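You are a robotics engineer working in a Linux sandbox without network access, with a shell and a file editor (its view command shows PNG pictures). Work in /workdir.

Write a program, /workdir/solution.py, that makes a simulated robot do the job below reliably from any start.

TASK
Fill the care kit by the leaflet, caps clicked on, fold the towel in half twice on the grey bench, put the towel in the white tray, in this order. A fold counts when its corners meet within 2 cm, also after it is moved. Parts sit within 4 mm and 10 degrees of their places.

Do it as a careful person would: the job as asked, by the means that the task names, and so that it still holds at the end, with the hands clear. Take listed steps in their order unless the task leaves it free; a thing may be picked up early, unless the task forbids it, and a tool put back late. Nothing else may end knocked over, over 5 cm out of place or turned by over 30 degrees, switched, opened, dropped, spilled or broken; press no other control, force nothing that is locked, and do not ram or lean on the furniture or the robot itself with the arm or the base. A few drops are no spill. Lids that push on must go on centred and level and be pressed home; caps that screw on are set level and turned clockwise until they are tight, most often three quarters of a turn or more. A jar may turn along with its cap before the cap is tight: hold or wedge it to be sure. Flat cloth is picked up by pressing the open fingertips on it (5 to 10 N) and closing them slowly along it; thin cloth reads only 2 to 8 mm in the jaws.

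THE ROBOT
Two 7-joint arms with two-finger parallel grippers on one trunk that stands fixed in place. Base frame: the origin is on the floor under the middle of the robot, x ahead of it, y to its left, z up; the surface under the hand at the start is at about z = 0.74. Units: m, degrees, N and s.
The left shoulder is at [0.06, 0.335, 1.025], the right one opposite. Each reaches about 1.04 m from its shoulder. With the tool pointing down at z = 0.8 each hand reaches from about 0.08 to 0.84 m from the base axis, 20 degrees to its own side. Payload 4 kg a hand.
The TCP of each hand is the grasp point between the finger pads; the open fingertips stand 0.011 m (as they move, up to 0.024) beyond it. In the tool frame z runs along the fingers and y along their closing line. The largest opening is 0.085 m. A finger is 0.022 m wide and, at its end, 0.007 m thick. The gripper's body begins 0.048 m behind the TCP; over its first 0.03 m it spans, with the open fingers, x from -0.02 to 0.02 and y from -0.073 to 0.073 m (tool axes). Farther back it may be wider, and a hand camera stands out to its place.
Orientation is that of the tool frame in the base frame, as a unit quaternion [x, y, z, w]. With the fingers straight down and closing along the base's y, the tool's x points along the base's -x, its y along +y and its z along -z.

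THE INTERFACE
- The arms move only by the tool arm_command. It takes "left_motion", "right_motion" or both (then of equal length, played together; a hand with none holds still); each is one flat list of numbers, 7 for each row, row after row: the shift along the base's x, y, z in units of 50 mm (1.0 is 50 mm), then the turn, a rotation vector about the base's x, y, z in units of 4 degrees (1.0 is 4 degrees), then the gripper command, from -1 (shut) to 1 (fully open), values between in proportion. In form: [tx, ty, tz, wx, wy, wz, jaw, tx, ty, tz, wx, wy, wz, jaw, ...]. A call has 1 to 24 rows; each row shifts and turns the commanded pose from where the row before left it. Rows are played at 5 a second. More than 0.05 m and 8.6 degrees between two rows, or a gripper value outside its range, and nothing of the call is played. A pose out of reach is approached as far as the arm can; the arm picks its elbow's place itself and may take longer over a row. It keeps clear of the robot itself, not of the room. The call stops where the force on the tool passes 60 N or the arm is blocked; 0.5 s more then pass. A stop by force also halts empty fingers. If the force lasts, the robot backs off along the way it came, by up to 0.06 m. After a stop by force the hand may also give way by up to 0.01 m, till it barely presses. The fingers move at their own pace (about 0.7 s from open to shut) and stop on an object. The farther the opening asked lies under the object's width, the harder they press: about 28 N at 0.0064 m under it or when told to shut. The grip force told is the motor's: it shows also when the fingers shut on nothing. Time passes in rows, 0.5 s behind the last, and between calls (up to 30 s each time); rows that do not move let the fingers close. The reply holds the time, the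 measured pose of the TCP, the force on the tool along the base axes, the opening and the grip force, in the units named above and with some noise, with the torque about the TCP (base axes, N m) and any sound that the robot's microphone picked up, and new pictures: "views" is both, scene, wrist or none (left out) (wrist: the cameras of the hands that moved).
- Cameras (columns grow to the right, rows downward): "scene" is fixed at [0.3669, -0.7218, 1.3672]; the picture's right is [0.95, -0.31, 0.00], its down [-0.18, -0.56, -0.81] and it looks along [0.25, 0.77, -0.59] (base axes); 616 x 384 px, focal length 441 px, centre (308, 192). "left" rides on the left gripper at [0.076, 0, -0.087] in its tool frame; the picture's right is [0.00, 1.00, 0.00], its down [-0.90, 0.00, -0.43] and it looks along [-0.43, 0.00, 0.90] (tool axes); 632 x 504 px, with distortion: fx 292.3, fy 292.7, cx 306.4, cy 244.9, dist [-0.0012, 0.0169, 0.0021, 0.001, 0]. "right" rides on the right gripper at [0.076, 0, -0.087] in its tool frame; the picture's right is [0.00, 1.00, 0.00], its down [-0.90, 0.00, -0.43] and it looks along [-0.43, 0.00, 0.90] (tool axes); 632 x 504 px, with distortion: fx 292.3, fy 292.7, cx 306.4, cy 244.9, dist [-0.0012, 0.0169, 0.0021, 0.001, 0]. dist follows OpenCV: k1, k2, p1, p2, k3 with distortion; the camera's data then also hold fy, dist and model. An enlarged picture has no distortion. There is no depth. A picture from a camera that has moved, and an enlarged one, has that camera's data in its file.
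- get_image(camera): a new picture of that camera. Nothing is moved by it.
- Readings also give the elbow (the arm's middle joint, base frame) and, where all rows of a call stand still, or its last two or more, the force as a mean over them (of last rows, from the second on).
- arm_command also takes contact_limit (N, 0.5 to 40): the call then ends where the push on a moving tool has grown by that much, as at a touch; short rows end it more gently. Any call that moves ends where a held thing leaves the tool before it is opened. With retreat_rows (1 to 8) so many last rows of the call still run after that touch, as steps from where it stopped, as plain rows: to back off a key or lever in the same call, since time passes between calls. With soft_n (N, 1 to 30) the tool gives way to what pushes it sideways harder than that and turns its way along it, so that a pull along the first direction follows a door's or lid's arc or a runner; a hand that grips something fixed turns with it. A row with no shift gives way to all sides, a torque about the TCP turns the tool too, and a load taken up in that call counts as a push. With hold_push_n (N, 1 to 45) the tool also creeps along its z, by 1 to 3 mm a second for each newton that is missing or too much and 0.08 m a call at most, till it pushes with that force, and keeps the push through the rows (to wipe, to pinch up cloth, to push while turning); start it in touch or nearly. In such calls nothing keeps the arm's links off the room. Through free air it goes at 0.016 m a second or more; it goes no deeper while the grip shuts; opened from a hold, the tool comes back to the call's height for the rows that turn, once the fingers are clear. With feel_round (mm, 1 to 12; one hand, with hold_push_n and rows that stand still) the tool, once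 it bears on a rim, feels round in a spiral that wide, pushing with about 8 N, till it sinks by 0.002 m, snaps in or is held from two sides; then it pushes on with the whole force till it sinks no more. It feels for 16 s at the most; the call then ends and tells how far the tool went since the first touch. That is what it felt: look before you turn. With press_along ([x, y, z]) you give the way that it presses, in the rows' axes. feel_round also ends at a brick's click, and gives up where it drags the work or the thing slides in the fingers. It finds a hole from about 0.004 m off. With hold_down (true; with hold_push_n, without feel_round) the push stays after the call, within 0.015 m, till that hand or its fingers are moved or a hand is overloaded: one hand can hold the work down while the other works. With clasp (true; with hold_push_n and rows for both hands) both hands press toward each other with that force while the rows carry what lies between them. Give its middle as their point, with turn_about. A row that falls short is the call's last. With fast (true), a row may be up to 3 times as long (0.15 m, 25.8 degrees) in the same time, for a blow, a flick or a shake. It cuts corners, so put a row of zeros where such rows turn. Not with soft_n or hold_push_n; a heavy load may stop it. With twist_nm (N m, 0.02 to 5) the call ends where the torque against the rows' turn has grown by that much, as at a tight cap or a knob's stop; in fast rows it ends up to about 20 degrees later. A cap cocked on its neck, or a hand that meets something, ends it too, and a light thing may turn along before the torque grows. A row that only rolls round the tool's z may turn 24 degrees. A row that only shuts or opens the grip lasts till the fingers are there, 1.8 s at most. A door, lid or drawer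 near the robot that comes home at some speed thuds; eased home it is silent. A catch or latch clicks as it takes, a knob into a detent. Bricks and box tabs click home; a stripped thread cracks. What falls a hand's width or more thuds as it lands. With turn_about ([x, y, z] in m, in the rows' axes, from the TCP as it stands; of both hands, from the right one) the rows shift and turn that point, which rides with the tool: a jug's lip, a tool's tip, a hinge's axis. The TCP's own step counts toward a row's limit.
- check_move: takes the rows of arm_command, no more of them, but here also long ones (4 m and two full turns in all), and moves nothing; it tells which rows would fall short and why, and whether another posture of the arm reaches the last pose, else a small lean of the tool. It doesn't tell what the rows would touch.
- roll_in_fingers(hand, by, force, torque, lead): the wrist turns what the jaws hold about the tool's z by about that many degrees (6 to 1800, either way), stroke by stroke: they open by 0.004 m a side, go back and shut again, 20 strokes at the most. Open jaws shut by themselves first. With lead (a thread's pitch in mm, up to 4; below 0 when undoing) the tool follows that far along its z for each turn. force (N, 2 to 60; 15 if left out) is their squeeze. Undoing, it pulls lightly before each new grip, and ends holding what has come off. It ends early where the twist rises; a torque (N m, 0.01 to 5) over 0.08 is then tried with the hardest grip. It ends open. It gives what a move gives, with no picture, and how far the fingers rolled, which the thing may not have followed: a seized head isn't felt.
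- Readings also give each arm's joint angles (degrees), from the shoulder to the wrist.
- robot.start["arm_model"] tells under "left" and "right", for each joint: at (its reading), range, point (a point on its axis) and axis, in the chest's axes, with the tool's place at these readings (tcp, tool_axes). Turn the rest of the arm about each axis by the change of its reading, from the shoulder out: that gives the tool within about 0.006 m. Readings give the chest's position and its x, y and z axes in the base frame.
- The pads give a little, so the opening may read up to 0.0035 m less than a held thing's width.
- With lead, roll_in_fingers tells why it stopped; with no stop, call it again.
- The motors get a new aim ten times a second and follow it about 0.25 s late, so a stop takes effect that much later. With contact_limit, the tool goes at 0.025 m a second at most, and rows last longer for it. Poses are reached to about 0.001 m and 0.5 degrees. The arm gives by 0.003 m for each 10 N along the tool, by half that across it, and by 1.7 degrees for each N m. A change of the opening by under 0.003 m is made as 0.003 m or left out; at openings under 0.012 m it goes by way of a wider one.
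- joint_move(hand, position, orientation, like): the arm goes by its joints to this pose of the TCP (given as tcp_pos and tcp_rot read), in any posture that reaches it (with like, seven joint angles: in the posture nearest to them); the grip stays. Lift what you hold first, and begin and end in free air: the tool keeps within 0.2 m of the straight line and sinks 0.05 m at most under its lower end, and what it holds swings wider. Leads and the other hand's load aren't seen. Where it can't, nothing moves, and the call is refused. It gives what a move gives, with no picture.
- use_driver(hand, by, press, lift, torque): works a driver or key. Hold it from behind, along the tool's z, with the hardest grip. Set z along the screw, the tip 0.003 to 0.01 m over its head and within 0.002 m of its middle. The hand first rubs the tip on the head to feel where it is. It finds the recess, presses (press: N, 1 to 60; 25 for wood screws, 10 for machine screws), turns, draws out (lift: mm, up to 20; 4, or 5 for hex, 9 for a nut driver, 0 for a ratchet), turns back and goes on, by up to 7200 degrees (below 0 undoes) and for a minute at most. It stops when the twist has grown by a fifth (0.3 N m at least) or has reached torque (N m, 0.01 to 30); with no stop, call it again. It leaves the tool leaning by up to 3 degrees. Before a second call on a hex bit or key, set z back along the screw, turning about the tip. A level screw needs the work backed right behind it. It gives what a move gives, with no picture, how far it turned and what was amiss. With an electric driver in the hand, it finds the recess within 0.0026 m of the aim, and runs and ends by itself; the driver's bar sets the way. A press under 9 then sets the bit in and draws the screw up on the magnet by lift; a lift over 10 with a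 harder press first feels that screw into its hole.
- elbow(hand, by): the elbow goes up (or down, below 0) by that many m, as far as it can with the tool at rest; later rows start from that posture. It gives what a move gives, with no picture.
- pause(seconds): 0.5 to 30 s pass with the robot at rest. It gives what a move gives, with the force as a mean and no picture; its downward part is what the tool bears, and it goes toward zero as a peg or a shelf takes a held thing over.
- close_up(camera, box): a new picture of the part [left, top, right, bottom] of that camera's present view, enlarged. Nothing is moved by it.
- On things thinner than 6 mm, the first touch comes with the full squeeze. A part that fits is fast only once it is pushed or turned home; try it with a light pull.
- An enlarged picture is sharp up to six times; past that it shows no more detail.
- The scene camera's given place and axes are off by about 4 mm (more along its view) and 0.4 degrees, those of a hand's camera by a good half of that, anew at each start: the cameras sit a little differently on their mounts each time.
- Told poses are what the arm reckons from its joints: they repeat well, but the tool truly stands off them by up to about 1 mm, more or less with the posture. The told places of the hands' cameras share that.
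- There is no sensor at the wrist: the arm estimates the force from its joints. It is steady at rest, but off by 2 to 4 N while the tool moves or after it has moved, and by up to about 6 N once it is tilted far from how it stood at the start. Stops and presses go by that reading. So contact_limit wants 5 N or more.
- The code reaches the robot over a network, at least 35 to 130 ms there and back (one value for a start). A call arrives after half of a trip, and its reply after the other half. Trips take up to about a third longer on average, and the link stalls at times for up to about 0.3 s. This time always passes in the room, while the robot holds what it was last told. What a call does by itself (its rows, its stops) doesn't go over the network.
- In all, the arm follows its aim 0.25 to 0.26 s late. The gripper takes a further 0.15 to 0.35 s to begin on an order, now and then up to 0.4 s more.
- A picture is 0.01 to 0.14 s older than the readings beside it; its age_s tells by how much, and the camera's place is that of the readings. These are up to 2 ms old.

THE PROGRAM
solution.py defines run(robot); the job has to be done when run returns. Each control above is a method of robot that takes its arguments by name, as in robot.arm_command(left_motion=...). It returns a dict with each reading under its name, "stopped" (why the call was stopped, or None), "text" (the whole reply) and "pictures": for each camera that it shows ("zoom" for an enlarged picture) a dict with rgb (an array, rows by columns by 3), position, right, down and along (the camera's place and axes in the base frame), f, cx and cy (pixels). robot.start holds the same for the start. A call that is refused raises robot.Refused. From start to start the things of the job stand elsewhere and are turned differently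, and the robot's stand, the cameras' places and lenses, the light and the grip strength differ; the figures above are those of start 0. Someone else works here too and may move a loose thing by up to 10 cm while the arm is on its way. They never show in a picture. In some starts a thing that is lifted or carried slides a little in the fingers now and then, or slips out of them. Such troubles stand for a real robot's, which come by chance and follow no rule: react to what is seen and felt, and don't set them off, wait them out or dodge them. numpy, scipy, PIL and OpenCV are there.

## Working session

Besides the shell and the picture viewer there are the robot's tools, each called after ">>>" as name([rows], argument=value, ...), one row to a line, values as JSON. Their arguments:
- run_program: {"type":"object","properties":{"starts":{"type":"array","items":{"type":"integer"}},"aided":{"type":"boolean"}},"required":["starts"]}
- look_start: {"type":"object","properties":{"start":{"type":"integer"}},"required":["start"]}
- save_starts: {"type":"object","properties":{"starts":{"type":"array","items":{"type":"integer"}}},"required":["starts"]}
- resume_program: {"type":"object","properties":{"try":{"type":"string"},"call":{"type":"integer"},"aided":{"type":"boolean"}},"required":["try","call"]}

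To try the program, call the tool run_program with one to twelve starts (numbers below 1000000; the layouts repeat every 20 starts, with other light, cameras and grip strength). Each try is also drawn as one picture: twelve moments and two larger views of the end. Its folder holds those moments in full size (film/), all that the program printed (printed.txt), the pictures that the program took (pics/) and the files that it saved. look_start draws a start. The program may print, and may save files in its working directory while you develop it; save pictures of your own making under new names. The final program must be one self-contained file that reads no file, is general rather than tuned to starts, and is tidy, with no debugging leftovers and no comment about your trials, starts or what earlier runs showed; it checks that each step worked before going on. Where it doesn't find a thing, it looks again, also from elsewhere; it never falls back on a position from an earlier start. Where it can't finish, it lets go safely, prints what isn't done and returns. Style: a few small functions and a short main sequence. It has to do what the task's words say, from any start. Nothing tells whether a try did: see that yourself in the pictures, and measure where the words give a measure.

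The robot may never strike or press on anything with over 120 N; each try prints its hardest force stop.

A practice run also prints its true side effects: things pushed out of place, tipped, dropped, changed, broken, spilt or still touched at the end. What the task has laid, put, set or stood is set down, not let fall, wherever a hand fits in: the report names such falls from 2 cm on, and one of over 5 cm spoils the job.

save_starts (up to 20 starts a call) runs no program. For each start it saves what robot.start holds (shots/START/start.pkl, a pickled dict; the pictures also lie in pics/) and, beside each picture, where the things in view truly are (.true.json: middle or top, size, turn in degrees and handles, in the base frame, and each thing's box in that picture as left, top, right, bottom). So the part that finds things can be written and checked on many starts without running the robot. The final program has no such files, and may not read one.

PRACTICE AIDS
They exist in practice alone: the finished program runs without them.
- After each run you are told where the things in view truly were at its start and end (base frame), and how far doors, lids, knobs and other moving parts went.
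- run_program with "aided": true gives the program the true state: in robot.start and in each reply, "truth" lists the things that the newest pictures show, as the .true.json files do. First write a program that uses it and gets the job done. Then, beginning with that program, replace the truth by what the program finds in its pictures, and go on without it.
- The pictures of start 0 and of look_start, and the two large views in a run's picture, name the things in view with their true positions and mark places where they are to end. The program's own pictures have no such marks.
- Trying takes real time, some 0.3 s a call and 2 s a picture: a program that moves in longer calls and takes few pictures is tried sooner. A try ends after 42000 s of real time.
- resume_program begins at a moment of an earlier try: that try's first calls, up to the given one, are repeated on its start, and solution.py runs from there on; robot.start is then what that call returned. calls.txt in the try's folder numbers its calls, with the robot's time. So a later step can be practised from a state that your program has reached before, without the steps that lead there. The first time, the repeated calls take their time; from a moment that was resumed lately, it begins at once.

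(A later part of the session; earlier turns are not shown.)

```bash
cd /workdir && cat src/c_towel.py
```

```text
# ---------------------------------------------------------------- the towel

TOWEL_SIDE = 0.297
PLY = 0.0012
PRESS = 9.0
BITE = 0.044
TILT, FLAT = 45.0, 72.0
AHEAD, DEPTH = 0.024, 0.022
FLAPS = {"clean": 0.07, "creased": 0.082, "missed": 0.092}
CLEAR_OF_EDGE = ((0.05, 0.09, 40), (0.065, 0.03, FLAT), (0.055, -0.04, 90))
WEDGE = ((0.004, -0.04, 100), (0.004, -0.024, 100), (0.011, -0.014, 100), (0.011, -0.006, 100), (0.003, 0.0, 100), (0.003, 0.001, FLAT))
SHORT_WEDGE = ((0.004, -0.04, 100), (0.004, -0.016, 100), (0.006, -0.008, 100), (0.003, 0.0, 100), (0.003, 0.009, 80), (-0.007, 0.009, FLAT))
PEEL = ((0.04, 0.03, 40), (0.12, 0.04, 0), (0.25, 0.042, -35), (0.63, 0.042, -40),
        (0.8, 0.038, -40), (0.95, 0.03, -40), (1.0, 0.018, -40), (1.0, 0.014, -40))
LIFT = ((0.0, 0.02, FLAT, 0), (0.1, 0.08, 45, 0), (0.35, 0.17, 12, 15), (0.6, 0.23, -4, 50), (1.0, 0.25, -10, 90))
LAY = ((1.0, 1.8, 1.0), (1.0, 1.0, 1.0), (0.7, 0.8, 0.85), (0.4, 0.58, 0.55), (0.15, 0.3, 0.2), (0.0, 0.0, 0.0))
SWERVE = {0: -4.0, 90: 4.0, -90: -2.0}
LAY_TILTS = ((48, 45), (45, 37), (43, 29), (41, 21), (42, 45), (36, 42))
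OUT_OF_TRAY = (0.045, 0.01, 9.0)
STACK_GRIP = (0.015, 0.032)
THICKNESS = {1: (0.0011, 0.0025), 2: (0.0021, 0.006), 4: (0.0034, 0.008)}
X, Y = np.eye(2)

# How the left hand takes so many layers over the bench's left edge: how far from their corner,
# with what overhang in each try, and with the towel at what angle.
EdgeGrip = collections.namedtuple("EdgeGrip", "layers ahead overhangs angle")
CLEAN = EdgeGrip(1, 0.031, (0.027, 0.017, 0.027), 0.0)
CREASED = EdgeGrip(1, 0.03, (0.017, 0.027, 0.014), 0.0)
STRIP = EdgeGrip(2, 0.058, (0.027, 0.031, 0.035), 0.0)
SQUARE = EdgeGrip(4, 0.049, (0.031, 0.031, 0.031), -8.0)


class Spoilt(Exception):
    """The towel is not held or does not lie as it should."""


def bench_edges(corner, camera):
    """The bench's front and left edges, from the corner where they meet; from outside, its side would confuse."""
    x, y = to_frame(corner, camera)
    run = np.linspace(0.01, 0.4, 60)
    return [(0, -s, BENCH_Z, 1, 0) for s in run[:60 if x > 0 else 1]] + [(s, 0, BENCH_Z, 0, -1) for s in run[:60 if y < 0 else 1]]


def find_bench(picture):
    """The bench's front left corner as a frame, or None."""
    plan = Plan((0.4, 0.3), 0.45, 0.004, BENCH_Z)
    red, _, blue = np.moveaxis(plan.draw(picture, balanced(picture), 1e-3), -1, 0)
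    grey = np.clip((blue - 0.45) / 0.25, 0, 1) * np.clip((1.15 - red / blue) / 0.1, 0, 1)
    clear = ndimage.minimum_filter(in_view(picture, project(picture, plan.points)), 7)
    front, left = [clear * sign * ndimage.gaussian_filter(grey, 1.0, order=order) for sign, order in ((1, (1, 0)), (-1, (0, 1)))]
    strength = np.minimum(ndimage.uniform_filter1d(front, 31, axis=1, origin=15), ndimage.uniform_filter1d(left, 31, axis=0, origin=-15))
    return np.r_[plan.place(np.unravel_index(strength.argmax(), strength.shape)), 0.0] if strength.max() > 0.15 else None


def warmth(picture, white=None):
    rgb = balanced(picture, white)
    return np.log(rgb[..., 0] / rgb[..., 2])


def sight_ends(picture):
    """Where the lines of sight of an enlarged picture meet the level of the bench."""
    v, u = np.indices(picture["rgb"].shape[:2])[..., None] + 0.5
    sight = picture["f"] * picture["along"] + (u - picture["cx"]) * picture["right"] + (v - picture["cy"]) * picture["down"]
    return picture["position"] + sight * (BENCH_Z - picture["position"][2]) / np.minimum(sight[..., 2:], -1.0)


def lowest_point(picture, mask, place, reach):
    """The lowest pixel of a picture's mask within reach of a place, or None."""
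    scale = picture["f"] / np.linalg.norm(place - picture["position"])
    labels = ndimage.label(mask, np.ones((3, 3)))[0]
    pixels = np.argwhere((labels > 0) & (np.bincount(labels.ravel())[labels] > 300))[:, ::-1] + 0.5
    pixels = pixels[np.linalg.norm(pixels - project(picture, place), axis=1) < reach * scale]
    if not len(pixels):
        return None
    return pixels[pixels[:, 1] > pixels[:, 1].max() - 0.001 * scale].mean(axis=0) + [0.0, 0.001 * scale]


def outline(plan, mask):
    """The outline of the largest patch, counter-clockwise, one point a millimetre, and its area."""
    contours, _ = cv2.findContours((mask > 0.5).astype(np.uint8), cv2.RETR_EXTERNAL, cv2.CHAIN_APPROX_NONE)
    if not contours:
        return None, 0.0
    points = plan.place(max(contours, key=cv2.contourArea)[:, 0, ::-1])
    area = 0.5 * np.sum(points[:, 0] * np.roll(points[:, 1], -1) - points[:, 1] * np.roll(points[:, 0], -1))
    points = ndimage.gaussian_filter1d(points[::1 if area > 0 else -1], 1.5, axis=0, mode="wrap")
    points = np.vstack([points, points[:1]])
    run = np.r_[0, np.cumsum(np.linalg.norm(np.diff(points, axis=0), axis=1))]
    even = np.arange(0, max(run[-1], 0.002), 0.001)
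    return np.stack([np.interp(even, run, points[:, k]) for k in (0, 1)], axis=1), abs(area)


def line_through(points):
    """A point and the direction of the best line, and the points' scatter about it."""
    middle = points.mean(axis=0)
    direction = np.linalg.svd(points - middle, full_matrices=False)[2][0]
    direction *= np.sign(direction @ (points[-1] - points[0])) or 1.0
    return middle, direction, np.std((points - middle) @ across(direction))


def crossing(p, u, q, v):
    return p + u * ((q - p) @ across(v)) / (u @ across(v))


class Tip:
    """A convex bend of the outline, with how much it looks like a corner of the towel."""

    def __init__(self, points, index):
        self.index = index
        before = line_through(stretch_of(points, index - 45, 40))
        after = line_through(stretch_of(points, index + 6, 40))
        self.angle = 180.0 - wrap(bearing(after[1]) - bearing(before[1]))
        self.inward = unit(across(before[1]) + across(after[1]))
        self.place = points[index]
        self.quality = 0.0
        if 50 < self.angle < 135:
            apex = crossing(*before[:2], *after[:2])
            gap = np.linalg.norm(apex - points[index])
            self.quality = np.exp(-0.5 * (((self.angle - 90) / 14) ** 2 + (max(gap - 0.003, 0) / 0.004) ** 2
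                                          + (max(before[2], after[2]) / 0.0015) ** 2))
            if gap < 0.006:
                self.place = apex


def tips(points):
    if points is None or len(points) < 100:
        return []
    ahead, behind = np.roll(points, -16, axis=0) - points, points - np.roll(points, 16, axis=0)
    turn = np.degrees(np.arctan2(behind[:, 0] * ahead[:, 1] - behind[:, 1] * ahead[:, 0], (ahead * behind).sum(axis=1)))
    peaks = (turn == ndimage.maximum_filter1d(turn, 31, mode="wrap")) & (turn > 28)
    return [Tip(points, int(i)) for i in np.flatnonzero(peaks)]


def tip_near(points, place, inward, reach):
    """The outermost tip of an outline near a place, or None."""
    found = [t for t in tips(points) if t.inward @ inward > 0.7 and np.linalg.norm(t.place - place) < reach]
    print("   corner", [((t.place * 1000).round().tolist(), round(t.angle), round(float(t.quality), 2)) for t in found])
    return min(found, key=lambda t: t.place @ inward, default=None)


def stretch_of(points, first, count):
    """So many points of the outline from the first on, backward if the count is negative."""
    return points.take(range(first, first + count, np.sign(count)), axis=0, mode="wrap")


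def bulge(points):
    """How far a stretch of the outline strays from its chord."""
    return np.abs((points - points[0]) @ across(unit(points[-1] - points[0]))).max()


def near_corners(points, area):
    """The near left and near right corners, if a whole edge runs between them and the right side edge is straight; else None.
    Between sharp corners the edge may have a pleat; on a towel that lies flat, the corners may be curled."""
    for right, left in itertools.permutations(tips(points), 2):
        run, span = (right.index - left.index) % len(points), np.linalg.norm(left.place - right.place)
        if area > 0.052 and 66 < right.angle < 100 and right.quality > (0.1 if area > 0.075 else 0.3) \
                and abs(bearing(right.inward) - 45) < 30 and bulge(stretch_of(points, right.index, 110)) < 0.008 \
                and 0.272 - 0.07 * min(left.quality, right.quality) < span < 0.31 and run < 325 \
                and 60 < left.angle < 115 and bulge(stretch_of(points, left.index, run)) < 0.03:
            return [Corner(h, t.place, wrap(bearing(t.inward) + SIDE[h] * 45)) for h, t in zip(HANDS, (left, right))]
    return None


def outermost(points, corner, reach):
    """The point of the outline that lies farthest out at a corner, within reach of it, and how much of the corner is missing there."""
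    axes = np.array([corner.point(1, 0), corner.point(0, 1)]) - corner.place
    near = [] if points is None else points[np.linalg.norm(points - corner.place, axis=1) < reach]
    if not len(near):
        raise Spoilt("a corner is not where it should be")
    place = near[(near @ axes.sum(axis=0)).argmin()]
    local = (points - place) @ axes.T
    edges = [local[(np.abs(local[:, k] - 0.055) < 0.025) & (local[:, 1 - k] < 0.02), 1 - k] for k in (0, 1)]
    return place, -0.707 * sum(np.median(edge) for edge in edges if len(edge))


def edge_points(points, first, last):
    """Two points of an edge that runs from one index of the outline to a later one, as tips."""
    ends = [Tip(points, index % len(points)) for index in (first, last)]
    inward = 0.707 * across(unit(points[ends[1].index] - points[ends[0].index]))
    for end in ends:
        end.place, end.inward, end.quality = points[end.index], inward, 0.0
    return ends


def grips(points, found, combed):
    """Pairs of tips to lift the towel by, each with its worth; from the first to the second the towel is on the left.
    A whole edge is best. A corner's edge brings a whole edge out; once the towel is combed, its nearest tip is a corner.
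    Edges are taken well away from their corners, which a pinch would crease. A heap is taken by its longest, sharpest lobes."""
    middle, area = points.mean(axis=0), cv2.contourArea(points.astype(np.float32))
    for a in found:
        for b in found:
            run, span = (b.index - a.index) % len(points), np.linalg.norm(b.place - a.place)
            if 0.25 < span < 0.325 and run < 350 and bulge(stretch_of(points, a.index, run)) < 0.025 and area > 0.05 \
                    and max(abs(a.angle - 90), abs(b.angle - 90)) < 28 and max(a.quality, b.quality) > 0.3:
                yield (3 + a.quality + b.quality - abs(span - TOWEL_SIDE) / 0.04, *edge_points(points, a.index + 55, b.index - 55))
            elif 0.08 < span and run < len(points) / 2:
                lobes = sum(min(np.linalg.norm(t.place - middle), 0.13) - max(t.angle, 45) / 1000 for t in (a, b))
                yield 10 * lobes - 5 * span - 0.6, a, b
        trailing = combed and a.angle < 115 and a.place[0] < points[:, 0].min() + 0.005
        for way in (1, -1) * int(trailing or a.quality > 0.35):
            arm = next((n for n in range(60, 260, 5) if bulge(stretch_of(points, a.index, way * n)) > 0.004 + 3e-5 * n), 260)
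            if arm > 125 or trailing:
                far = np.clip(arm - 15, 130, 230)
                ends = edge_points(points, *sorted(a.index + way * n for n in (min(far - 95, 55), far)))
                yield (1 + 0.5 * max(a.quality, trailing) + arm / 400 + 0.15 * (ends[way > 0].place[1] > a.place[1]), *ends)


def ranked(points, found, combed, creased):
    """The grips with their worth, the best first. The near edge, which was combed last, is the likeliest to be clean.
    The creased side of the towel should not come to the left hand."""
    options = []
    for worth, a, b in grips(points, found, combed):
        for grip in (Grip(a, b, 1.0), Grip(b, a, -1.0)):
            _, angle, _, inward = grip.line()
            bonus = 0.3 * inward[0] * (worth > 1) - 0.3 * max(creased @ heading(angle), 0.0) - 0.02 * abs(angle - 90) / 90
            options += [(worth + bonus, grip)] * int(abs(angle - 90) < 115)
    return sorted(options, key=lambda option: -option[0])


def quad(points):
    """The outline's outermost points toward its four corners: near left, near right, far left, far right."""
    turn = cv2.minAreaRect((points * 1000).astype(np.float32))[2]
    ahead = heading((turn + 45) % 90 - 45)
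    return np.array([points[np.argmax(points @ (x * ahead + y * across(ahead)))] for x in (-1, 1) for y in (1, -1)])


def neat(points, area, length):
    """Whether an outline is that of the towel folded to half its side by this length, with nothing standing out."""
    sides = np.sort(cv2.minAreaRect((points * 1000).astype(np.float32))[1]) / 1000 if area > 0.01 else np.zeros(2)
    print("   neat", (sides * 1000).round().tolist(), round(area, 4), round(area / max(sides.prod(), 1e-6), 3))
    return (np.abs(sides - [TOWEL_SIDE / 2, length] - 0.008) < 0.022).all() and area > 0.82 * sides.prod()


def touch_pose(xy, up, yaw, lean, opening):
    """The pose with the lowest edge of the fingertips up above the bench at xy."""
    p = pose(at_height(xy, BENCH_Z + up), yaw, lean, opening)
    return changed(p, 0.009 * np.sin(np.radians(np.linalg.norm(lean))) * UP - finger_length(opening) * rotation(p).apply(UP))


def level_pose(hand, xy, up, yaw, opening=0.0, lean=(0.0, 0.0)):
    """The touch pose, leant further as the arm's reach needs; open fingertips stay level."""
    away = unit(xy - SHOULDER[hand][:2])
    p = within_reach(hand, touch_pose(xy, up, yaw, lean, opening), heading(yaw) * np.sign(heading(yaw) @ away) if opening else away)
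    return touch_pose(xy, up, yaw, p[4:6], opening)


def pad_pose(corner, layers):
    """The left hand with its open fingertips just inside a near left corner of so many layers: one behind the other,
    or, to turn the folded towel, on both sides of its diagonal."""
    if layers == 4:
        return level_pose("left", corner.point(0.068, 0.074), layers * PLY, 135 + corner.angle, OPEN)
    p = touch_pose(corner.point(0.06, 0.047), layers * PLY, 270 + corner.angle, (0.0, 0.0), OPEN)
    return within_reach("left", p, heading(corner.angle))


def fingertip(p, side=0.0):
    """The point between the fingertips or, with a side, the end of that pad."""
    return p[:3] + rotation(p).apply([0.0, side * p[6] / 2, finger_length(p[6])])


def opened(p, opening, side=0.0):
    """The pose with another opening in which that fingertip keeps its place."""
    new = changed(p, opening=opening)
    return changed(new, fingertip(p, side) - fingertip(new, side))


def face_pose(hand, xy, up, angle, opening=0.0, tilt=TILT, roll=0.0, back=0.0):
    """The hand at its own side of the towel, whose side edges run at angle, with the fingers leant inward
    by tilt and backward by back. The end of the lower pad is up above the bench at xy."""
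    p = pose(UP, 180 + angle + SIDE[hand] * roll, tilt * heading(angle - SIDE[hand] * 90) - back * heading(angle), opening)
    return changed(p, at_height(xy, BENCH_Z + up) - fingertip(p, -SIDE[hand]))


def eased(hand, poses_of):
    """The poses that poses_of gives for the least backward lean at which the arm is at ease in them all."""
    options = map(poses_of, sorted(range(-20, 40), key=abs))
    return next((poses for poses in options if all(at_ease(hand, p) for p in poses)), poses_of(0))


def easy_face_pose(hand, xy, up, angle, tilt=TILT, roll=0.0, back=0.0):
    return eased(hand, lambda more: [face_pose(hand, xy, up, angle, 0.0, tilt, roll, back + more)])[0]


class Corner:
    """A near corner of the towel on a hand's side."""

    def __init__(self, hand, place, angle):
        self.hand, self.place, self.angle = hand, place, angle

    def point(self, ahead, inward):
        return self.place + ahead * heading(self.angle) + inward * heading(self.angle - SIDE[self.hand] * 90)


class Grip:
    """A tip for each hand. The towel lies to the right of the line from the right hand to the left one, if the way is 1."""
    inset = {"left": 0.026, "right": 0.026}

    def __init__(self, left, right, way):
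        self.ends, self.way = {"left": left, "right": right}, way

    def line(self):
        """Centre, angle and span of two pinches just inside the tips, and the direction into the towel."""
        left, right = [t.place + self.inset[h] * t.inward for h, t in self.ends.items()]
        return (left + right) / 2, 90 + wrap(bearing(left - right) - 90), np.linalg.norm(left - right), -self.way * across(unit(left - right))
```

```bash
cd /workdir && sed -n 1,330p src/d_fold.py
```

```text
class Pinches:
    """Both hands upright on a line of the towel. The line's angle is the bearing from the right hand to the left."""
    length, widest = TOWEL_SIDE - BITE, 0.4

    def __init__(self, centre, angle, span, end_centre):
        self.span, self.turn, self.room = span, {}, 0.155
        for hand in HANDS:
            ends = [(a, easy_yaw(hand, self.point(hand, c, a))) for c, a in ((centre, angle), (end_centre, 90))]
            twist = {turn: max(abs(a + turn - easy) for a, easy in ends) for turn in range(-360, 541, 180)}
            outward = [turn for turn in twist if (turn % 360 == 180) == (hand == "left") and twist[turn] < 140]
            turn = min(outward or twist, key=twist.get)
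            self.turn[hand] = min([turn + skew for skew in (0, 15, -15, 30, -30, 45, -45)], key=lambda t: max(
                18, np.linalg.norm(level_pose(hand, self.point(hand, centre, angle), 0.0, angle + t, BITE)[4:6])))
            self.room = self.room if outward else 0.22

    def point(self, hand, centre, angle):
        return centre + SIDE[hand] * self.span / 2 * heading(angle)

    def poses(self, centre, angle, up, opening=0.0, tilt=(0.0, 0.0)):
        """The hands lean apart as they need room."""
        apart = np.clip((self.room - self.span) * 160, 0, 18)
        return {h: level_pose(h, self.point(h, centre, angle), up, angle + turn, opening,
                              tilt - SIDE[h] * apart * heading(angle + turn) * np.sign(heading(turn)[0]))
                for h, turn in self.turn.items()}

    def hanging(self, x, y, up):
        return self.poses(np.array([x, y - 0.4 * max(0.26 - self.span, 0.0)]), 90, up, tilt=X * np.clip((x - 0.26) * 200, -20, 0))


class Faces:
    """Both hands on the corners of an edge, which they hold from the sides by its faces."""
    length, widest = TOWEL_SIDE - AHEAD, TOWEL_SIDE - 2 * DEPTH + 0.016

    def __init__(self, span):
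        self.span = min(span, TOWEL_SIDE - 2 * DEPTH - 0.012)

    def poses(self, centre, angle, up, turned):
        """The hands roll, so that the towel leaves them ahead (turned 0), downward (1) or backward (2)."""
        tilt = TILT + np.interp(turned, [0.0, 1.0, 1.5], [0, 10, -5])
        return {h: easy_face_pose(h, centre + SIDE[h] * self.span / 2 * heading(angle), up, angle - 90, tilt, 80 * turned, 8 * turned)
                for h in HANDS}

    def hanging(self, x, y, up):
        return self.poses(np.array([x, y]), 90, up, 1.0)

    def flat(self, centre):
        return self.poses(centre + 0.118 * X, 90, 0.018, 1.4)


def drawn_back(p, way, rise, upright):
    """The leant hand with its fingertips drawn back level and raised, and leant less by upright degrees."""
    new = np.r_[p[:4], p[4:6] - upright * unit(p[4:6]), p[6]]
    return changed(new, fingertip(p) + at_height(-way * unit(p[4:6]), rise) - fingertip(new))


def laying_way(centre, angle, swerve, tilts):
    """Poses of the right hand, which holds the folded towel by its corners, from over the tray's empty part till it lies there.
    The towel is drawn out along its diagonal, far enough to leave no pleat, and swerves to pass clear of the parts in the foam."""
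    end, draw = from_frame(np.r_[centre, angle], [-0.058, -0.047]), 0.182 * heading(angle + 45 + swerve)
    return [easy_face_pose("right", end + along * draw, 0.018 + 0.146 * rise, angle + 45 * turned, np.interp(turned, [0, 1], tilts), 90 * turned)
            for along, rise, turned in LAY]


class Towel:
    """Spreads, folds and stows the towel. The corners that the heap is pinched by stay creased; creased points to their side."""

    def __init__(self, arms):
        self.arms = arms
        self.front = self.left = self.spot = None
        self.creased = np.zeros(2)
        self.flat = self.missed = False

    # ------------------------------------------------------------ looking

    def view(self, target, distance, yaw, lean=9.0, off_axis=16.5, outward=None, **others):
        """The left hand's picture of a place on the bench."""
        p = within_reach("left", view_pose(at_height(target, BENCH_Z), distance, yaw, lean, off_axis), outward)
        self.arms.move({"left": p, **others}, step=0.05, rest=1, views="wrist")
        return self.arms.seen("left")

    def survey_bench(self):
        """Measure the bench's front and left edges, and the left camera's mounting."""
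        for target, yaw in (((0.42, 0.28), 270), ((0.35, 0.25), 180), ((0.45, 0.1), 270), ((0.45, 0.45), 270)):
            pictures = [self.view(target, 0.52, yaw)]
            guess = find_bench(pictures[0])
            if guess is None:
                continue
            pictures += [self.view(guess[:2] + place, 0.26, yaw, 0, 20, X)
                         for place, yaw in (((0.14, -0.05), 270), ((0.07, -0.1), 180), ((0.14, -0.06), 90))]
            corner, mount, share = fit_edges(bench_edges, [dict(p, rgb=p["rgb"][..., 2:].repeat(3, axis=2)) for p in pictures],
                                             guess, np.zeros(6), 0.012)
            print("bench", corner.round(4).tolist(), (mount * 1000).round(1), round(share, 2))
            if share > 0.6:
                self.arms.mount["left"] = mount
                self.front, self.left = from_frame(corner, [0.0, -0.15])[0], from_frame(corner, [0.12, 0.0])[1]
                self.spot = np.array([np.clip(0.36, self.front + 0.035, self.front + 0.085) + TOWEL_SIDE / 2, self.left - 0.17])
                return
        raise Failed("the bench's edges were not found")

    def park(self, y):
        """The right hand's waiting pose. A twisted arm is brought there at once, from far enough back to swing clear of the leaflet."""
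        arms, p = self.arms, pose([0.48, y, BENCH_Z + 0.28], 205)
        if arms.twisted("right"):
            here = arms.pose["right"]
            back = changed(here, [min(0.4 - here[0], 0.0), -0.04, 0.0], z=max(here[2], BENCH_Z + 0.23), opening=OPEN)
            arms.go("right", within_reach("right", back), step=0.05)
            arms.untwist("right", p)
        return p

    def on_bench(self, places):
        return (places[..., 0] > self.front + 0.003) & (places[..., 1] < self.left - 0.003)

    def shape(self, picture, centre, half):
        """Outline and area of the towel round a place. Beyond the bench's edges, the floor is of a warm colour too."""
        plan = Plan(centre, half, 0.001, BENCH_Z + 0.003)
        return outline(plan, plan.draw(picture, warmth(picture)) > np.where(self.on_bench(plan.points), 0.45, 0.85))

    def shape_below(self, place, distance=0.24):
        """The towel's outline and area round a place, seen from straight above."""
        yaw = 90 if self.arms.pose["left"][3] < 150 else 270
        points, area = self.shape(self.view(place, distance, yaw, 0, 20, X), place, 0.17)
        self.note("find")
        if area < 0.002:
            raise Spoilt("the towel is not where it should be")
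        return points, area

    def look(self, centre, room=0.0):
        """Outline and area of the towel, seen from above."""
        yaw = min((180, 270), key=lambda y: abs(y - self.arms.pose["left"][3]))
        picture = self.view(centre, 0.45, yaw, right=self.park(min(centre[1] - 0.38, -0.25) - room))
        self.arms.untwist("right")
        return self.shape(picture, centre, 0.35)

    def locate(self):
        """The towel's outline and area from right above it. It is looked for where it is laid out, then round about."""
        for place in self.spot + [(0.0, -0.02), (0.0, -0.25), (0.2, 0.0), (-0.15, 0.0)]:
            points, area = self.look(place)
            if area > 0.004:
                middle = points.mean(axis=0)
                return self.look(middle) if np.linalg.norm(middle - place) > 0.08 else (points, area)
        raise Failed("the towel was not found on the bench")

    def find(self, corner, reach):
        """The corner as it is seen from straight above."""
        tip = tip_near(self.shape_below(corner.point(0.02, 0.02))[0], corner.place, heading(corner.angle - SIDE[corner.hand] * 45), reach)
        if tip is None:
            raise Spoilt("a corner is not where it should be")
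        return Corner(corner.hand, tip.place, wrap(bearing(tip.inward) + SIDE[corner.hand] * 45))

    # ------------------------------------------------------------ handling cloth

    def sweep(self, poses, opening, sides):
        """Work the fingers slowly to an opening while one fingertip of each hand keeps its place."""
        paths, steps = {}, int(max(abs(opening - p[6]) for p in poses.values()) / 0.007) + 1
        for h, p in poses.items():
            gaps = p[6] + np.clip(np.arange(-1, steps + 2) / steps, 0, 1) * (opening - p[6])
            sway = 0.0006 * rotation(p).apply([1.0, 0.0, 0.0])
            paths[h] = [changed(opened(p, gaps[k], sides[h]), sway * (k % 2), opening=gaps[k + 1]) for k in range(steps + 2)]
        if self.arms.play(paths):
            self.arms.move({h: path[-1] for h, path in paths.items()}, rest=2)

    def press(self, poses, force):
        """Set the fingertips down. Returns the poses in which they press with that force."""
        arms = self.arms
        arms.move({h: changed(p, 0.025 * UP) for h, p in poses.items()}, step=0.025, rest=2)
        free = {h: arms.force(h)[2] for h in poses}
        poses = {h: changed(p, -(0.001 + 0.0003 * force) * UP) for h, p in poses.items()}
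        arms.move({h: changed(p, 0.012 * UP) for h, p in poses.items()}, poses, step=0.02, rest=2)
        return {h: changed(p, np.clip((arms.force(h)[2] - free[h] - force) * 0.0003, -0.003, 0.006) * UP) for h, p in poses.items()}

    def glide(self, *goals, speed=0.02, rest=0, **options):
        """Move through the goals with a gentle start and stop, so that the towel does not swing."""
        hands = list(goals[0])
        nodes = np.array([[self.arms.pose[h] for h in hands]] + [[goal[h] for h in hands] for goal in goals])
        spans = np.abs(np.diff(nodes, axis=0))
        cost = np.maximum(np.linalg.norm(spans[..., :3], axis=-1) / speed,
                          (spans[..., 3] + np.linalg.norm(spans[..., 4:6], axis=-1)) / 8).max(axis=1)
        run = np.r_[0, np.cumsum(cost + 1e-6)]
        pace = np.r_[np.convolve(np.ones(int(np.ceil(run[-1]))), np.ones(4) / 4), np.zeros(rest)]
        reached = np.cumsum(pace) / pace.sum() * run[-1]
        return self.arms.play({h: [np.array([np.interp(r, run, column) for column in nodes[:, k].T]) for r in reached]
                               for k, h in enumerate(hands)}, **options)

    def gripping(self, hand):
        return self.arms.pose[hand][6] == 0.0 and self.arms.width(hand) > THICKNESS[1][0]

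    def feels(self, hand, layers):
        """Whether what the fingers hold is as thick as so many layers."""
        return THICKNESS[layers][0] < self.arms.width(hand) < THICKNESS[layers][1]

    def carry(self, *goals, **options):
        """Glide with the towel in every hand that moves."""
        why = self.glide(*goals, **options)
        if why or not all(map(self.gripping, goals[0])):
            raise Spoilt(why or "the towel is not in the fingers")

    def let_go(self, hands, opening):
        """Open the fingers, draw them back and go up."""
        arms = self.arms
        arms.move({h: changed(arms.pose[h], opening=opening) for h in hands}, rest=1)
        back = {h: within_reach(h, changed(arms.pose[h], -0.05 * rotation(arms.pose[h]).apply(UP))) for h in hands}
        arms.move(back, {h: within_reach(h, changed(p, 0.05 * UP)) for h, p in back.items()}, step=0.025)

    def withdraw(self, uppers, way=0.035, rise=0.003, upright=0.0):
        """Lift the upper fingers, which are on these sides, and draw the lower ones out from under the towel."""
        arms = self.arms
        self.sweep({h: arms.pose[h] for h in uppers}, 0.018, {h: -side for h, side in uppers.items()})
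        back = {h: within_reach(h, drawn_back(arms.pose[h], way, rise, upright)) for h in uppers}
        arms.move(back, step=0.012)
        arms.move({h: within_reach(h, changed(p, 0.08 * UP)) for h, p in back.items()}, rest=1)
        self.note("off")

    def put_down(self):
        """Let go of the towel, in the middle of the free part of the bench if the hands hold it up, and go up."""
        arms = self.arms
        shut = [h for h in HANDS if arms.pose[h][6] == 0.0]
        ends = [fingertip(arms.pose[h]) for h in shut if self.gripping(h)]
        if any(end[2] > BENCH_Z + 0.04 for end in ends):
            middle = np.mean(ends, axis=0)
            shift = at_height(self.spot - middle[:2], 0.0)
            self.glide(*[{h: within_reach(h, changed(arms.pose[h], step)) for h in shut} for step in (
                0.04 * UP, shift - 0.06 * np.r_[X, 0.0] + 0.04 * UP, shift + np.r_[0.06 * X, BENCH_Z + 0.05 - middle[2]])], speed=0.03)
        if shut:
            self.let_go(shut, 0.05)

    def push(self, stops, force):
        """Set the left hand's open fingertips on the towel and take it through the stops, each a dict of poses by hand."""
        arms, start = self.arms, stops[0]["left"]
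        arms.go("left", changed(start, 0.1 * UP), step=0.05)
        arms.untwist("left")
        sunk = self.press({"left": start}, force)["left"][:3] - start[:3]
        self.glide(*[dict(stop, left=changed(stop["left"], sunk)) for stop in stops], speed=0.015)
        arms.go("left", changed(stops[-1]["left"], 0.02 * UP), changed(stops[-1]["left"], 0.08 * UP), step=0.03)
        self.note("slid")

    def at_edge(self, x, out, up, opening, tilt=FLAT):
        """The left hand, held nearly flat, with the end of its lower pad so far out from the bench's left edge."""
        return face_pose("left", np.array([x, self.left + out]), up, 0.0, opening, tilt)

    def take_left(self, place, grip):
        """Wedge the left hand's lower finger under what droops over the left edge beside a corner's place, and shut.
        If what it gets is too thick or too thin, it lets go again. Returns whether it holds."""
        arms, x = self.arms, place[0] + grip.ahead
        clear, wedge = [[self.at_edge(x, out, up, 0.078, tilt) for out, up, tilt in way]
                        for way in (CLEAR_OF_EDGE, WEDGE if place[1] > self.left + 0.022 else SHORT_WEDGE)]
        arms.go("left", *clear, step=0.04)
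        arms.go("left", *wedge, step=0.012, rest=1)
        self.note("under")
        self.sweep({"left": arms.pose["left"]}, 0.0, {"left": -1.0})
        arms.go("left", arms.pose["left"], rest=1)
        self.note("gripped")
        if self.feels("left", grip.layers):
            return True
        self.sweep({"left": arms.pose["left"]}, 0.03, {"left": -1.0})
        arms.go("left", changed(arms.pose["left"], 0.02 * np.r_[Y, 0.0]), *clear[::-1], step=0.025)
        return False

    def pulled_corner(self, end, square):
        """Where a corner lies after it was pulled to a place beyond the left edge, and whether it can be gripped there.
        What droops is out of sight. The folded towel is measured by its inner side, for it slides off if it is pulled too far."""
        ahead, aim = end.place
        points = self.shape_below(end.point(0.02, 0.075 if square else 0.035), 0.3 if square else 0.24)[0]
        x = points[np.abs(points[:, 1] - self.left + 0.012) < 0.012, 0].min(initial=9.0) - (aim - self.left + 0.024) * heading(end.angle)[1]
        x = min(x, max(ahead, x - 0.012))
        beside = points[np.abs(points[:, 0] - x - 0.035) < 0.035, 1]
        y = beside.min(initial=9.0) + TOWEL_SIDE / 2 + 0.007 if square else beside.max(initial=-9.0)
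        print("   edge", round(x - ahead, 3), "overhang", round(y - self.left, 3), round(beside.max(initial=-9.0) - self.left, 3))
        if abs(y - self.left) > 0.08 or abs(x - ahead) > 0.05:
            raise Spoilt("the towel's corner did not come along")
        if square and -0.01 < y - aim < 0.008:
            return np.array([x, (y + aim) / 2 - 0.002]), True
        if not square and self.left + 0.003 < y < aim + 0.013:
            return np.array([x, aim]), True
        return np.array([x, y + 0.004]), False

    def pulls(self, corner, grip):
        """Pull a corner out over the bench's left edge and yield its place, for each try at a grip.
        A right hand that holds the towel follows, with more slack each time."""
        farthest = SHOULDER["left"][0] + np.sqrt(0.634 ** 2 - (self.left + 0.05) ** 2) - grip.ahead
        ahead = min(max(corner.place[0], 0.31, self.front + 0.05), farthest)
        for out, apart in zip(grip.overhangs, (0.262, 0.238, 0.22)):
            end = Corner("left", np.array([ahead, self.left + out]), grip.angle)
            stops = [{"left": pad_pose(c, grip.layers)} for c in (corner, end)]
            if self.gripping("right"):
                stops[0]["right"], stops[1]["right"] = self.arms.pose["right"], easy_face_pose("right", end.point(AHEAD, apart), 0.022, 0.0)
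            self.push(stops, 6.0)
            place, ready = self.pulled_corner(end, grip is SQUARE)
            if ready:
                yield place
            corner = Corner("left", place, grip.angle)
        raise Spoilt("the left hand did not get the towel's edge")

    def hanging_tip(self, views, place):
        """The corner that hangs free near a place, as the right hand sees it from these views, or None."""
        arms, pictures, pixels = self.arms, [], []
        for view in views:
            arms.go("right", view, step=0.025, rest=2, views="wrist")
            self.note("flank")
            wide = arms.seen("right")
            pictures.append(arms.close_up("right", wide, place, 0.07))
            mask = warmth(pictures[-1], bench_colour(wide)) > np.where(self.on_bench(sight_ends(pictures[-1])), 0.61, 0.85)
            pixels.append(lowest_point(pictures[-1], mask, place, 0.062))
        if any(pixel is None for pixel in pixels):
            return None
        tip, miss = triangulate(pictures, pixels, place)
        print("   flank", ((tip - place) * 1000).round().tolist(), round(miss * 1000, 1))
        self.note("tip", tip)
        return tip if miss < 0.004 and np.linalg.norm(tip - place) < 0.055 and tip[2] > BENCH_Z + 0.01 else None

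    def take_right(self, corner):
        """The left hand pinches the right side edge up, and the right hand shuts on the corner that then hangs free.
        Its far finger keeps short of the cloth beyond the pinch. If that fails, the edge is set down again;
        the next try leaves a flap of another length."""
        arms, yaw = self.arms, 270 + corner.angle
        flap = FLAPS["missed" if self.missed else "creased" if self.creased @ (X + Y) < -0.5 else "clean"]
        pinch = touch_pose(corner.point(flap + BITE / 2, 0.028), PLY, yaw, (0.0, 0.0), BITE)
        lifted = touch_pose(corner.point(flap - 0.005, 0.028), 0.06 + flap / 2, yaw, -35 * heading(corner.angle + 90), 0.0)

        def round_tip(tip, *shifts):
            def poses(back):
                p = face_pose("right", tip, 0.0, corner.angle, 0.0, 55, np.interp(tip[2] - lifted[2], [-0.04, -0.015], [-65, -10]), back)
                return [changed(p, tip + rotation(p).apply(np.add([AHEAD, 0.0, DEPTH], shift)) - fingertip(p), opening=0.07) for shift in shifts]
            return eased("right", poses)

        low = at_height(corner.point(flap - 0.04, -0.017), BENCH_Z + 0.035)
        wait, = round_tip(low, (0.03, 0.0, -0.13))
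        arms.move({"left": changed(pinch, 0.08 * UP), "right": wait}, step=0.05)
        self.sweep(self.press({"left": pinch}, PRESS), 0.0, {"left": -1.0})
```

```bash
cd /workdir && sed -n 331,620p src/d_fold.py; cat src/e_main.py
```

```text
        pinched = arms.pose["left"]
        self.carry({"left": lifted})
        for aside in (0.0, 0.016, -0.016):
            tip = self.hanging_tip(round_tip(low, *[(-0.015, aside + y, -0.09) for y in (0.027, -0.027)]), low + [-0.005, -0.003, 0.033])
            if tip is None:
                continue
            narrower = np.clip((tip - fingertip(lifted)) @ rotation(wait).apply([0.0, 1.0, 0.0]) + 0.005, 0.0, 0.02)
            before, grip = [changed(p, opening=p[6] - narrower) for p in round_tip(tip, *[(0.0, -narrower / 2, z) for z in (-0.05, 0.0)])]
            arms.go("right", before, grip, step=0.015, rest=1, contact_limit=15)
            arms.go("right", changed(grip, opening=0.0), rest=1)
            self.note("rightgrip")
            if self.feels("right", 1):
                self.missed = False
                self.let_go(["left"], 0.04)
                return self.carry({"right": easy_face_pose("right", corner.point(AHEAD - 0.01, DEPTH + 0.01), 0.022, corner.angle)})
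            arms.go("right", grip, before, step=0.025)
        self.missed = not self.missed
        arms.go("right", wait, step=0.025)
        self.carry({"left": changed(pinched, 0.012 * UP)})
        raise Spoilt("the right hand did not get the corner")

    # ------------------------------------------------------------ spreading

    def raised(self, hold, centre, angle):
        """The way up from two pinches to where the towel hangs free."""
        top = np.array([self.front + 0.08, self.spot[1]])
        return [hold.poses(centre + share * (top - centre), angle + share * (90 - angle), up)
                for share, up in ((0.3, 0.16), (0.65, 0.26))] + [hold.hanging(*top, hold.length + 0.047)]

    def approach(self, hold, centre, angle):
        """The way to just above two pinches."""
        poses = hold.poses(centre, angle, 0.1, BITE)
        return {h: within_reach(h, changed(p, at_height(0.03 * SIDE[h] * heading(angle), 0.08))) for h, p in poses.items()}, poses

    def choose_grip(self, options, skip):
        """The best pair of tips that the hands can take and lay out, after skipping so many."""
        usable = []
        for _, grip in options[:12]:
            centre, angle, span, _ = grip.line()
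            hold = Pinches(centre, angle, span, self.spot)
            ok = self.arms.reaches(*self.approach(hold, centre, angle), hold.poses(centre, angle, 0.0, BITE), *self.raised(hold, centre, angle))
            print("option", (centre * 1000).round().tolist(), round(angle), round(span, 3), hold.turn, ok)
            usable += [(grip, hold)] * ok
            if len(usable) > skip:
                break
        if not usable:
            raise Failed("the towel shows no edge that the hands can take")
        return usable[-1]

    def comb(self, hold, flat=False):
        """Pull the hanging towel taut between the hands, and draw it onto the bench over the front edge, if flat then all of it."""
        arms, y, top = self.arms, self.spot[1], hold.length + 0.047
        self.note("lifted")
        before = hold.span - np.linalg.norm(fingertip(arms.pose["left"]) - fingertip(arms.pose["right"]))
        hold.span = min(hold.span + 0.12, hold.widest)
        arms.move(hold.hanging(self.front + 0.08, y, top), step=0.005, contact_limit=5)
        hold.span = before + np.linalg.norm(fingertip(arms.pose["left"]) - fingertip(arms.pose["right"])) - 0.005
        print("span", round(hold.span, 3))
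        self.carry(hold.hanging(self.front + 0.06, y, top))
        end = hold.flat(self.spot) if flat else hold.hanging(self.spot[0] - TOWEL_SIDE / 2 + hold.length - 0.015, y, 0.055)
        self.carry(*[hold.hanging(self.front + x, y, up) for x, up in ((-0.035, top - 0.02), (-0.035, top - 0.11), (0.12, 0.09))], end, rest=1)
        self.note("drawn")

    def lay_out(self, grip, hold):
        """Pinch the towel up by two tips, comb it and let go. The inner fingers keep their place as they shut."""
        arms = self.arms
        above, near = self.approach(hold, *grip.line()[:2])
        arms.move(above, step=0.05)
        for hand in HANDS:
            arms.untwist(hand)
        arms.move(near, step=0.05, rest=2, views="wrist")
        grip.ends = {h: t.quality > 0.1 and tip_near(self.shape(arms.seen(h), t.place, 0.16)[0], t.place, t.inward, 0.015) or t
                     for h, t in grip.ends.items()}
        centre, angle, hold.span, inward = grip.line()
        poses = self.press(hold.poses(centre, angle, PLY / 2, BITE, inward * np.degrees(PLY / BITE)), PRESS)
        self.note("pressed")
        self.sweep(poses, 0.0, {h: np.round(rotation(p).apply([0.0, 1.0, 0.0])[:2] @ inward * 0.7) for h, p in poses.items()})
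        self.note("shut")
        hold.span -= 0.008
        self.carry(hold.poses(centre + inward * BITE / 2, angle, 0.04), speed=0.02)
        self.carry(*self.raised(hold, centre, angle), speed=0.04)
        self.creased = np.array([-inward, heading(angle)]) @ self.creased if self.creased.any() else X
        self.flat = False
        self.comb(hold)
        self.glide(hold.hanging(arms.pose["left"][0] + 0.02, self.spot[1], 0.005), rest=1)
        self.let_go(HANDS, 0.06)

    def spread(self):
        """Lay the towel out till its near corners are clean. Returns them."""
        best, stalled, combed = 0.0, 0, False
        for _ in range(7):
            points, area = self.locate()
            self.note(f"look area {area:.4f}")
            best, stalled = max(best, area), 0 if area > best + 0.003 or area > 0.078 else stalled + 1
            found = [t for t in tips(points) if self.on_bench(t.place)]
            print([((t.place * 1000).round().tolist(), round(t.angle), round(float(t.quality), 2)) for t in found if t.angle < 125])
            corners = near_corners(points, area)
            if corners:
                return corners
            try:
                self.lay_out(*self.choose_grip(ranked(points, found, combed, self.creased), stalled // 2 % 2))
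                combed = True
            except Spoilt as trouble:
                print("SPOILT", trouble)
                self.put_down()
                combed = False
        raise Failed("the towel could not be spread out")

    # ------------------------------------------------------------ folding

    def take_edge(self, left, right):
        """Take the near corners by their faces, the right one first, and lift the towel.
        If the left hand gets no grip, the right one draws the towel back from the edge."""
        arms, grip = self.arms, CREASED if self.creased @ (X - Y) < -0.5 else CLEAN
        self.take_right(self.find(right, 0.03))
        self.note("right off")
        back = changed(arms.pose["right"], -0.01 * UP)
        try:
            next(place for place in self.pulls(self.find(left, 0.1), grip) if self.take_left(place, grip))
        except Spoilt:
            self.carry({"right": back}, rest=1)
            self.withdraw({"right": -1.0})
            raise
        self.note("left off")
        ends = [fingertip(arms.pose[h])[:2] for h in HANDS]
        hold = Faces(np.linalg.norm(ends[0] - ends[1]))
        centre, angle, top = np.mean(ends, axis=0), bearing(ends[0] - ends[1]), np.array([self.front + 0.08, self.spot[1]])
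        self.carry({h: changed(arms.pose[h], 0.015 * UP) for h in HANDS}, hold.poses(centre, angle, 0.04, 0.0))
        self.note("held")
        self.carry(*[hold.poses(centre + share * (top - centre), angle + share * (90 - angle), up, turned)
                     for share, up, turned in ((0.3, 0.16, 0.8), (1.0, hold.length + 0.047, 1.0))], speed=0.04)
        return hold

    def draw_out(self):
        """Bring the towel to lie flat with its far edge in the hands. Each pass swaps the near and the far edge;
        creased corners must be in the hands in the last one, so that they end up inside."""
        for _ in range(6):
            hold = self.take_edge(*self.spread())
            last = self.flat and self.creased[0] < 0.4
            self.creased, self.flat = self.creased * [-1, 1], True
            self.comb(hold, flat=not last)
            if last:
                return hold
            self.withdraw(SIDE)
        raise Spoilt("the towel does not stay flat")

    def first_fold(self, hold):
        """Lay the far edge, which the hands hold, onto the near one. If its corners are not clean, it is laid back.
        The hands stop short by what the corners creep on when they are let go."""
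        arms, radius = self.arms, TOWEL_SIDE / 2 - AHEAD
        near = {h: fingertip(arms.pose[h])[:2] + (0.045 - hold.length) * X + SIDE[h] * 0.02 * Y for h in HANDS}
        uneven = (hold.span + 0.005 + 2 * DEPTH - TOWEL_SIDE) / 2

        def arc(turn):
            left, right = [near[h] + turn / 180 * creep * X for h, creep in zip(HANDS, (0.002, 0.01))]
            along, ahead = unit(left - right), AHEAD + radius * (1 + heading(turn)[0])
            return hold.poses((left + right) / 2 - ahead * across(along) + uneven * along, bearing(along),
                              0.011 + 0.7 * radius * heading(turn)[1], np.interp(turn, [8, 45, 75, 170], [1.5, 1.0, 1.0, 0.0]))

        for turns, reach in (((45, 60, 75, 90, 105), 0.09), ((120, 140), 0.04)):
            self.carry(*map(arc, turns), rest=1, views="wrist")
            self.note("arc")
            seen = {h: outermost(self.shape(arms.seen(h), near[h], 0.16)[0], Corner(h, near[h], 0.0), reach) for h in HANDS}
            near = {h: place for h, (place, _) in seen.items()}
            self.note("near", seen)
        if max(gap for _, gap in seen.values()) > 0.013 or not 0.272 < np.linalg.norm(near["left"] - near["right"]) < 0.31 \
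                or abs(uneven) > 0.008:
            self.carry(*map(arc, (120, 90, 60, 45)), hold.flat(self.spot), speed=0.03, rest=1)
            self.withdraw(SIDE)
            raise Spoilt("the corners are not clean")
        self.carry(arc(155), arc(168), arc(180), speed=0.012, rest=1)
        self.note("landed")
        self.withdraw(SIDE)

    def second_fold(self):
        """Pull the left end over the bench's edge, grip it and peel it over onto the right end. Returns the corners there.
        It goes beyond them by what it creeps back later."""
        points, area = self.look(self.spot - 0.075 * X, 0.3)
        self.note("FOLD1")
        if not neat(points, area, TOWEL_SIDE):
            raise Spoilt("the first fold is askew")
        corners = quad(points)
        angle = bearing(corners[0] - corners[1]) - 90
        left = Corner("left", self.find(Corner("left", corners[0], angle), 0.03).place, angle)
        for end in self.pulls(left, STRIP):
            near = self.find(Corner("right", end - 0.285 * Y, 0.0), 0.05).place
            self.note("stack", near)
            if self.take_left(end, STRIP):
                break
        self.note("left off")
        start, corners = fingertip(self.arms.pose["left"])[:2], Corner("right", near, bearing(end - near) - 90)
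        goal = corners.point(start[0] - end[0] + 0.001, end[1] - start[1] - 0.0065)
        way = [{"left": face_pose("left", start + share * (goal - start), up, share * corners.angle, 0.0, tilt)} for share, up, tilt in PEEL]
        self.carry(*way[:-4])
        self.carry(*way[-4:], speed=0.015, rest=1)
        self.note("over")
        self.withdraw({"left": -1.0})
        return corners

    # ------------------------------------------------------------ stowing

    def check_folded(self, corners):
        """Look whether the towel is a neat square. Returns its corners as they are seen."""
        points, area = self.shape_below(corners.point(0.075, 0.075), 0.3)
        self.note("FOLD2")
        tip = tip_near(points, corners.place, heading(corners.angle + 45), 0.04)
        if not neat(points, area, TOWEL_SIDE / 2) or tip is None:
            raise Spoilt("the second fold is askew")
        return Corner("right", tip.place, (cv2.minAreaRect((points * 1000).astype(np.float32))[2] + 45) % 90 - 45)

    def pick_folded(self, corners):
        """Turn the folded towel's open side out over the left edge, and take it with the left hand. Returns the corners' place."""
        return next(place for place in self.pulls(Corner("left", corners.place, corners.angle + 90), SQUARE) if self.take_left(place, SQUARE))

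    def hand_over(self, place):
        """Lift the folded towel, whose corners lie at a place beside the left hand's fingers, and pass them to the right hand.
        Till that has them, the gripped edge is kept level, or the layers would part; then the corners are turned up.
        The right fingers slide up to the corners nearly shut, which straightens them."""
        arms = self.arms
        self.note("left off")
        start, top = fingertip(arms.pose["left"])[:2], np.array([max(0.4, self.front + 0.12), self.left - 0.22])
        self.carry(*[{"left": face_pose("left", start + share * (top - start), up, 0.0, 0.0, tilt, roll)} for share, up, tilt, roll in LIFT],
                   speed=0.025, rest=2)

        def both(turn, further):
            left, right = [face_pose(h, top, LIFT[-1][1] + turn / 900, 0.0, 0.0, tilt, 90) for h, tilt in zip(HANDS, (LIFT[-1][2] + turn, 88 - turn))]
            tips = fingertip(left) + rotation(left).apply([place[0] - start[0], 0.0, start[1] - place[1]])
            return {"left": left, "right": changed(right, tips + rotation(right).apply([STACK_GRIP[0] + further, 0.0, STACK_GRIP[1]]) - fingertip(right))}

        for further in (0.0, 0.008):
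            grip = both(0, further)["right"]
            before, below = [changed(grip, rotation(grip).apply([0.028, 0.0, z]), opening=0.07) for z in (-0.07, 0.0)]
            arms.go("right", before, step=0.05)
            self.note("offered")
            arms.go("right", below, step=0.02, rest=1)
            arms.go("right", changed(below, opening=0.016), rest=1)
            arms.go("right", changed(grip, opening=0.016), step=0.01, rest=1)
            self.note("combed")
            arms.go("right", grip, rest=1)
            self.note("right off")
            if self.feels("right", 4):
                self.carry(*[both(turn, further) for turn in (11, 22, 33, 43)])
                self.note("both")
                self.let_go(["left"], 0.03)
                arms.go("left", changed(arms.pose["left"], 0.12 * np.r_[Y, 0.0]))
                self.note("passed")
                return
            self.let_go(["right"], 0.07)
        raise Spoilt("the right hand did not get all layers")

    def choose_way(self, tray):
        """The easiest way into the tray's empty part. The right hand keeps off the foam's side, and if it can off the leaflet's;
        leant too far, it would touch the rim."""
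        centre = from_frame(tray, POCKET)
        easy, ways = easy_yaw("right", centre), []
        for side, tilts in itertools.product(SWERVE, LAY_TILTS):
            angle = easy - 157 + wrap(tray[2] + side - easy + 157)
            way = laying_way(centre, angle, SWERVE[side], tilts)
            strain = max(abs(stretch("right", p) - 0.48) for p in way) + max(abs(p[3] - easy) for p in way) / 1500
            lean = max(np.linalg.norm(p[4:6]) for p in way)
            ways.append((strain + 0.15 * max(heading(angle)[1], 0.0) + 0.03 * max(lean - 50, 0.0) - sum(tilts) / 200, way))
        for _, way in sorted(ways, key=lambda option: option[0]):
            if self.arms.reaches(*[{"right": p} for p in (*way, drawn_back(way[-1], *OUT_OF_TRAY))]):
                print("way", round(way[-1][3] - 180), np.round([np.linalg.norm(p[4:6]) for p in way]).tolist())
                return [{"right": p} for p in way]
        raise Spoilt("the tray is out of reach")

    def lay_in(self, tray):
        """Lay the towel that hangs in the right hand into the tray."""
        way = self.choose_way(tray)
        self.carry(way[0], speed=0.03, rest=2)
        self.note("overtray")
        self.carry(*way[1:], speed=0.018, rest=1)
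        self.note("laid")
        self.withdraw({"right": -1.0}, *OUT_OF_TRAY)

    def check_stowed(self, tray):
        """Look whether the towel lies in the tray's empty part as a neat square."""
        arms, centre = self.arms, from_frame(tray, POCKET)
        arms.go("right", within_reach("right", changed(arms.pose["right"], z=BENCH_Z + 0.17)))
        view = view_pose(at_height(centre, BENCH_Z), 0.3, arms.pose["right"][3], 0, 20)
        arms.go("right", within_reach("right", view), rest=1, views="wrist")
        points, area = self.shape(arms.seen("right"), centre, 0.14)
        self.note("END")
        if not neat(points, area, TOWEL_SIDE / 2) or np.abs(to_frame(tray, points) - POCKET).max() > 0.112:
            raise Failed("the towel does not lie neatly in the tray")


# ---------------------------------------------------------------- the job

def fold_and_stow(towel, kit, undone):
    """Fold the towel twice and lay it in the tray. What goes wrong is put down and begun anew."""
    towel.survey_bench()
    for _ in range(4):
        undone[:] = STEPS[1:]
        try:
            towel.first_fold(towel.draw_out())
            corners = towel.check_folded(towel.second_fold())
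            undone.pop(0)
            tray = kit.locate_tray()
            towel.hand_over(towel.pick_folded(corners))
            towel.lay_in(tray)
            towel.check_stowed(tray)
            return undone.clear()
        except Spoilt as trouble:
            print("Beginning anew:", trouble)
            towel.put_down()
    raise Failed("the towel went wrong again and again")


def run(robot):
    arms = Arms(robot)
    kit, towel, undone = Kit(arms), Towel(arms), list(STEPS)
    try:
        kit.fill()
        undone.pop(0)
        fold_and_stow(towel, kit, undone)
    except (Failed, robot.Refused) as why:
        print(f"Not done: {', '.join(undone)} ({why}).")
        (kit if STEPS[0] in undone else towel).put_down()
```

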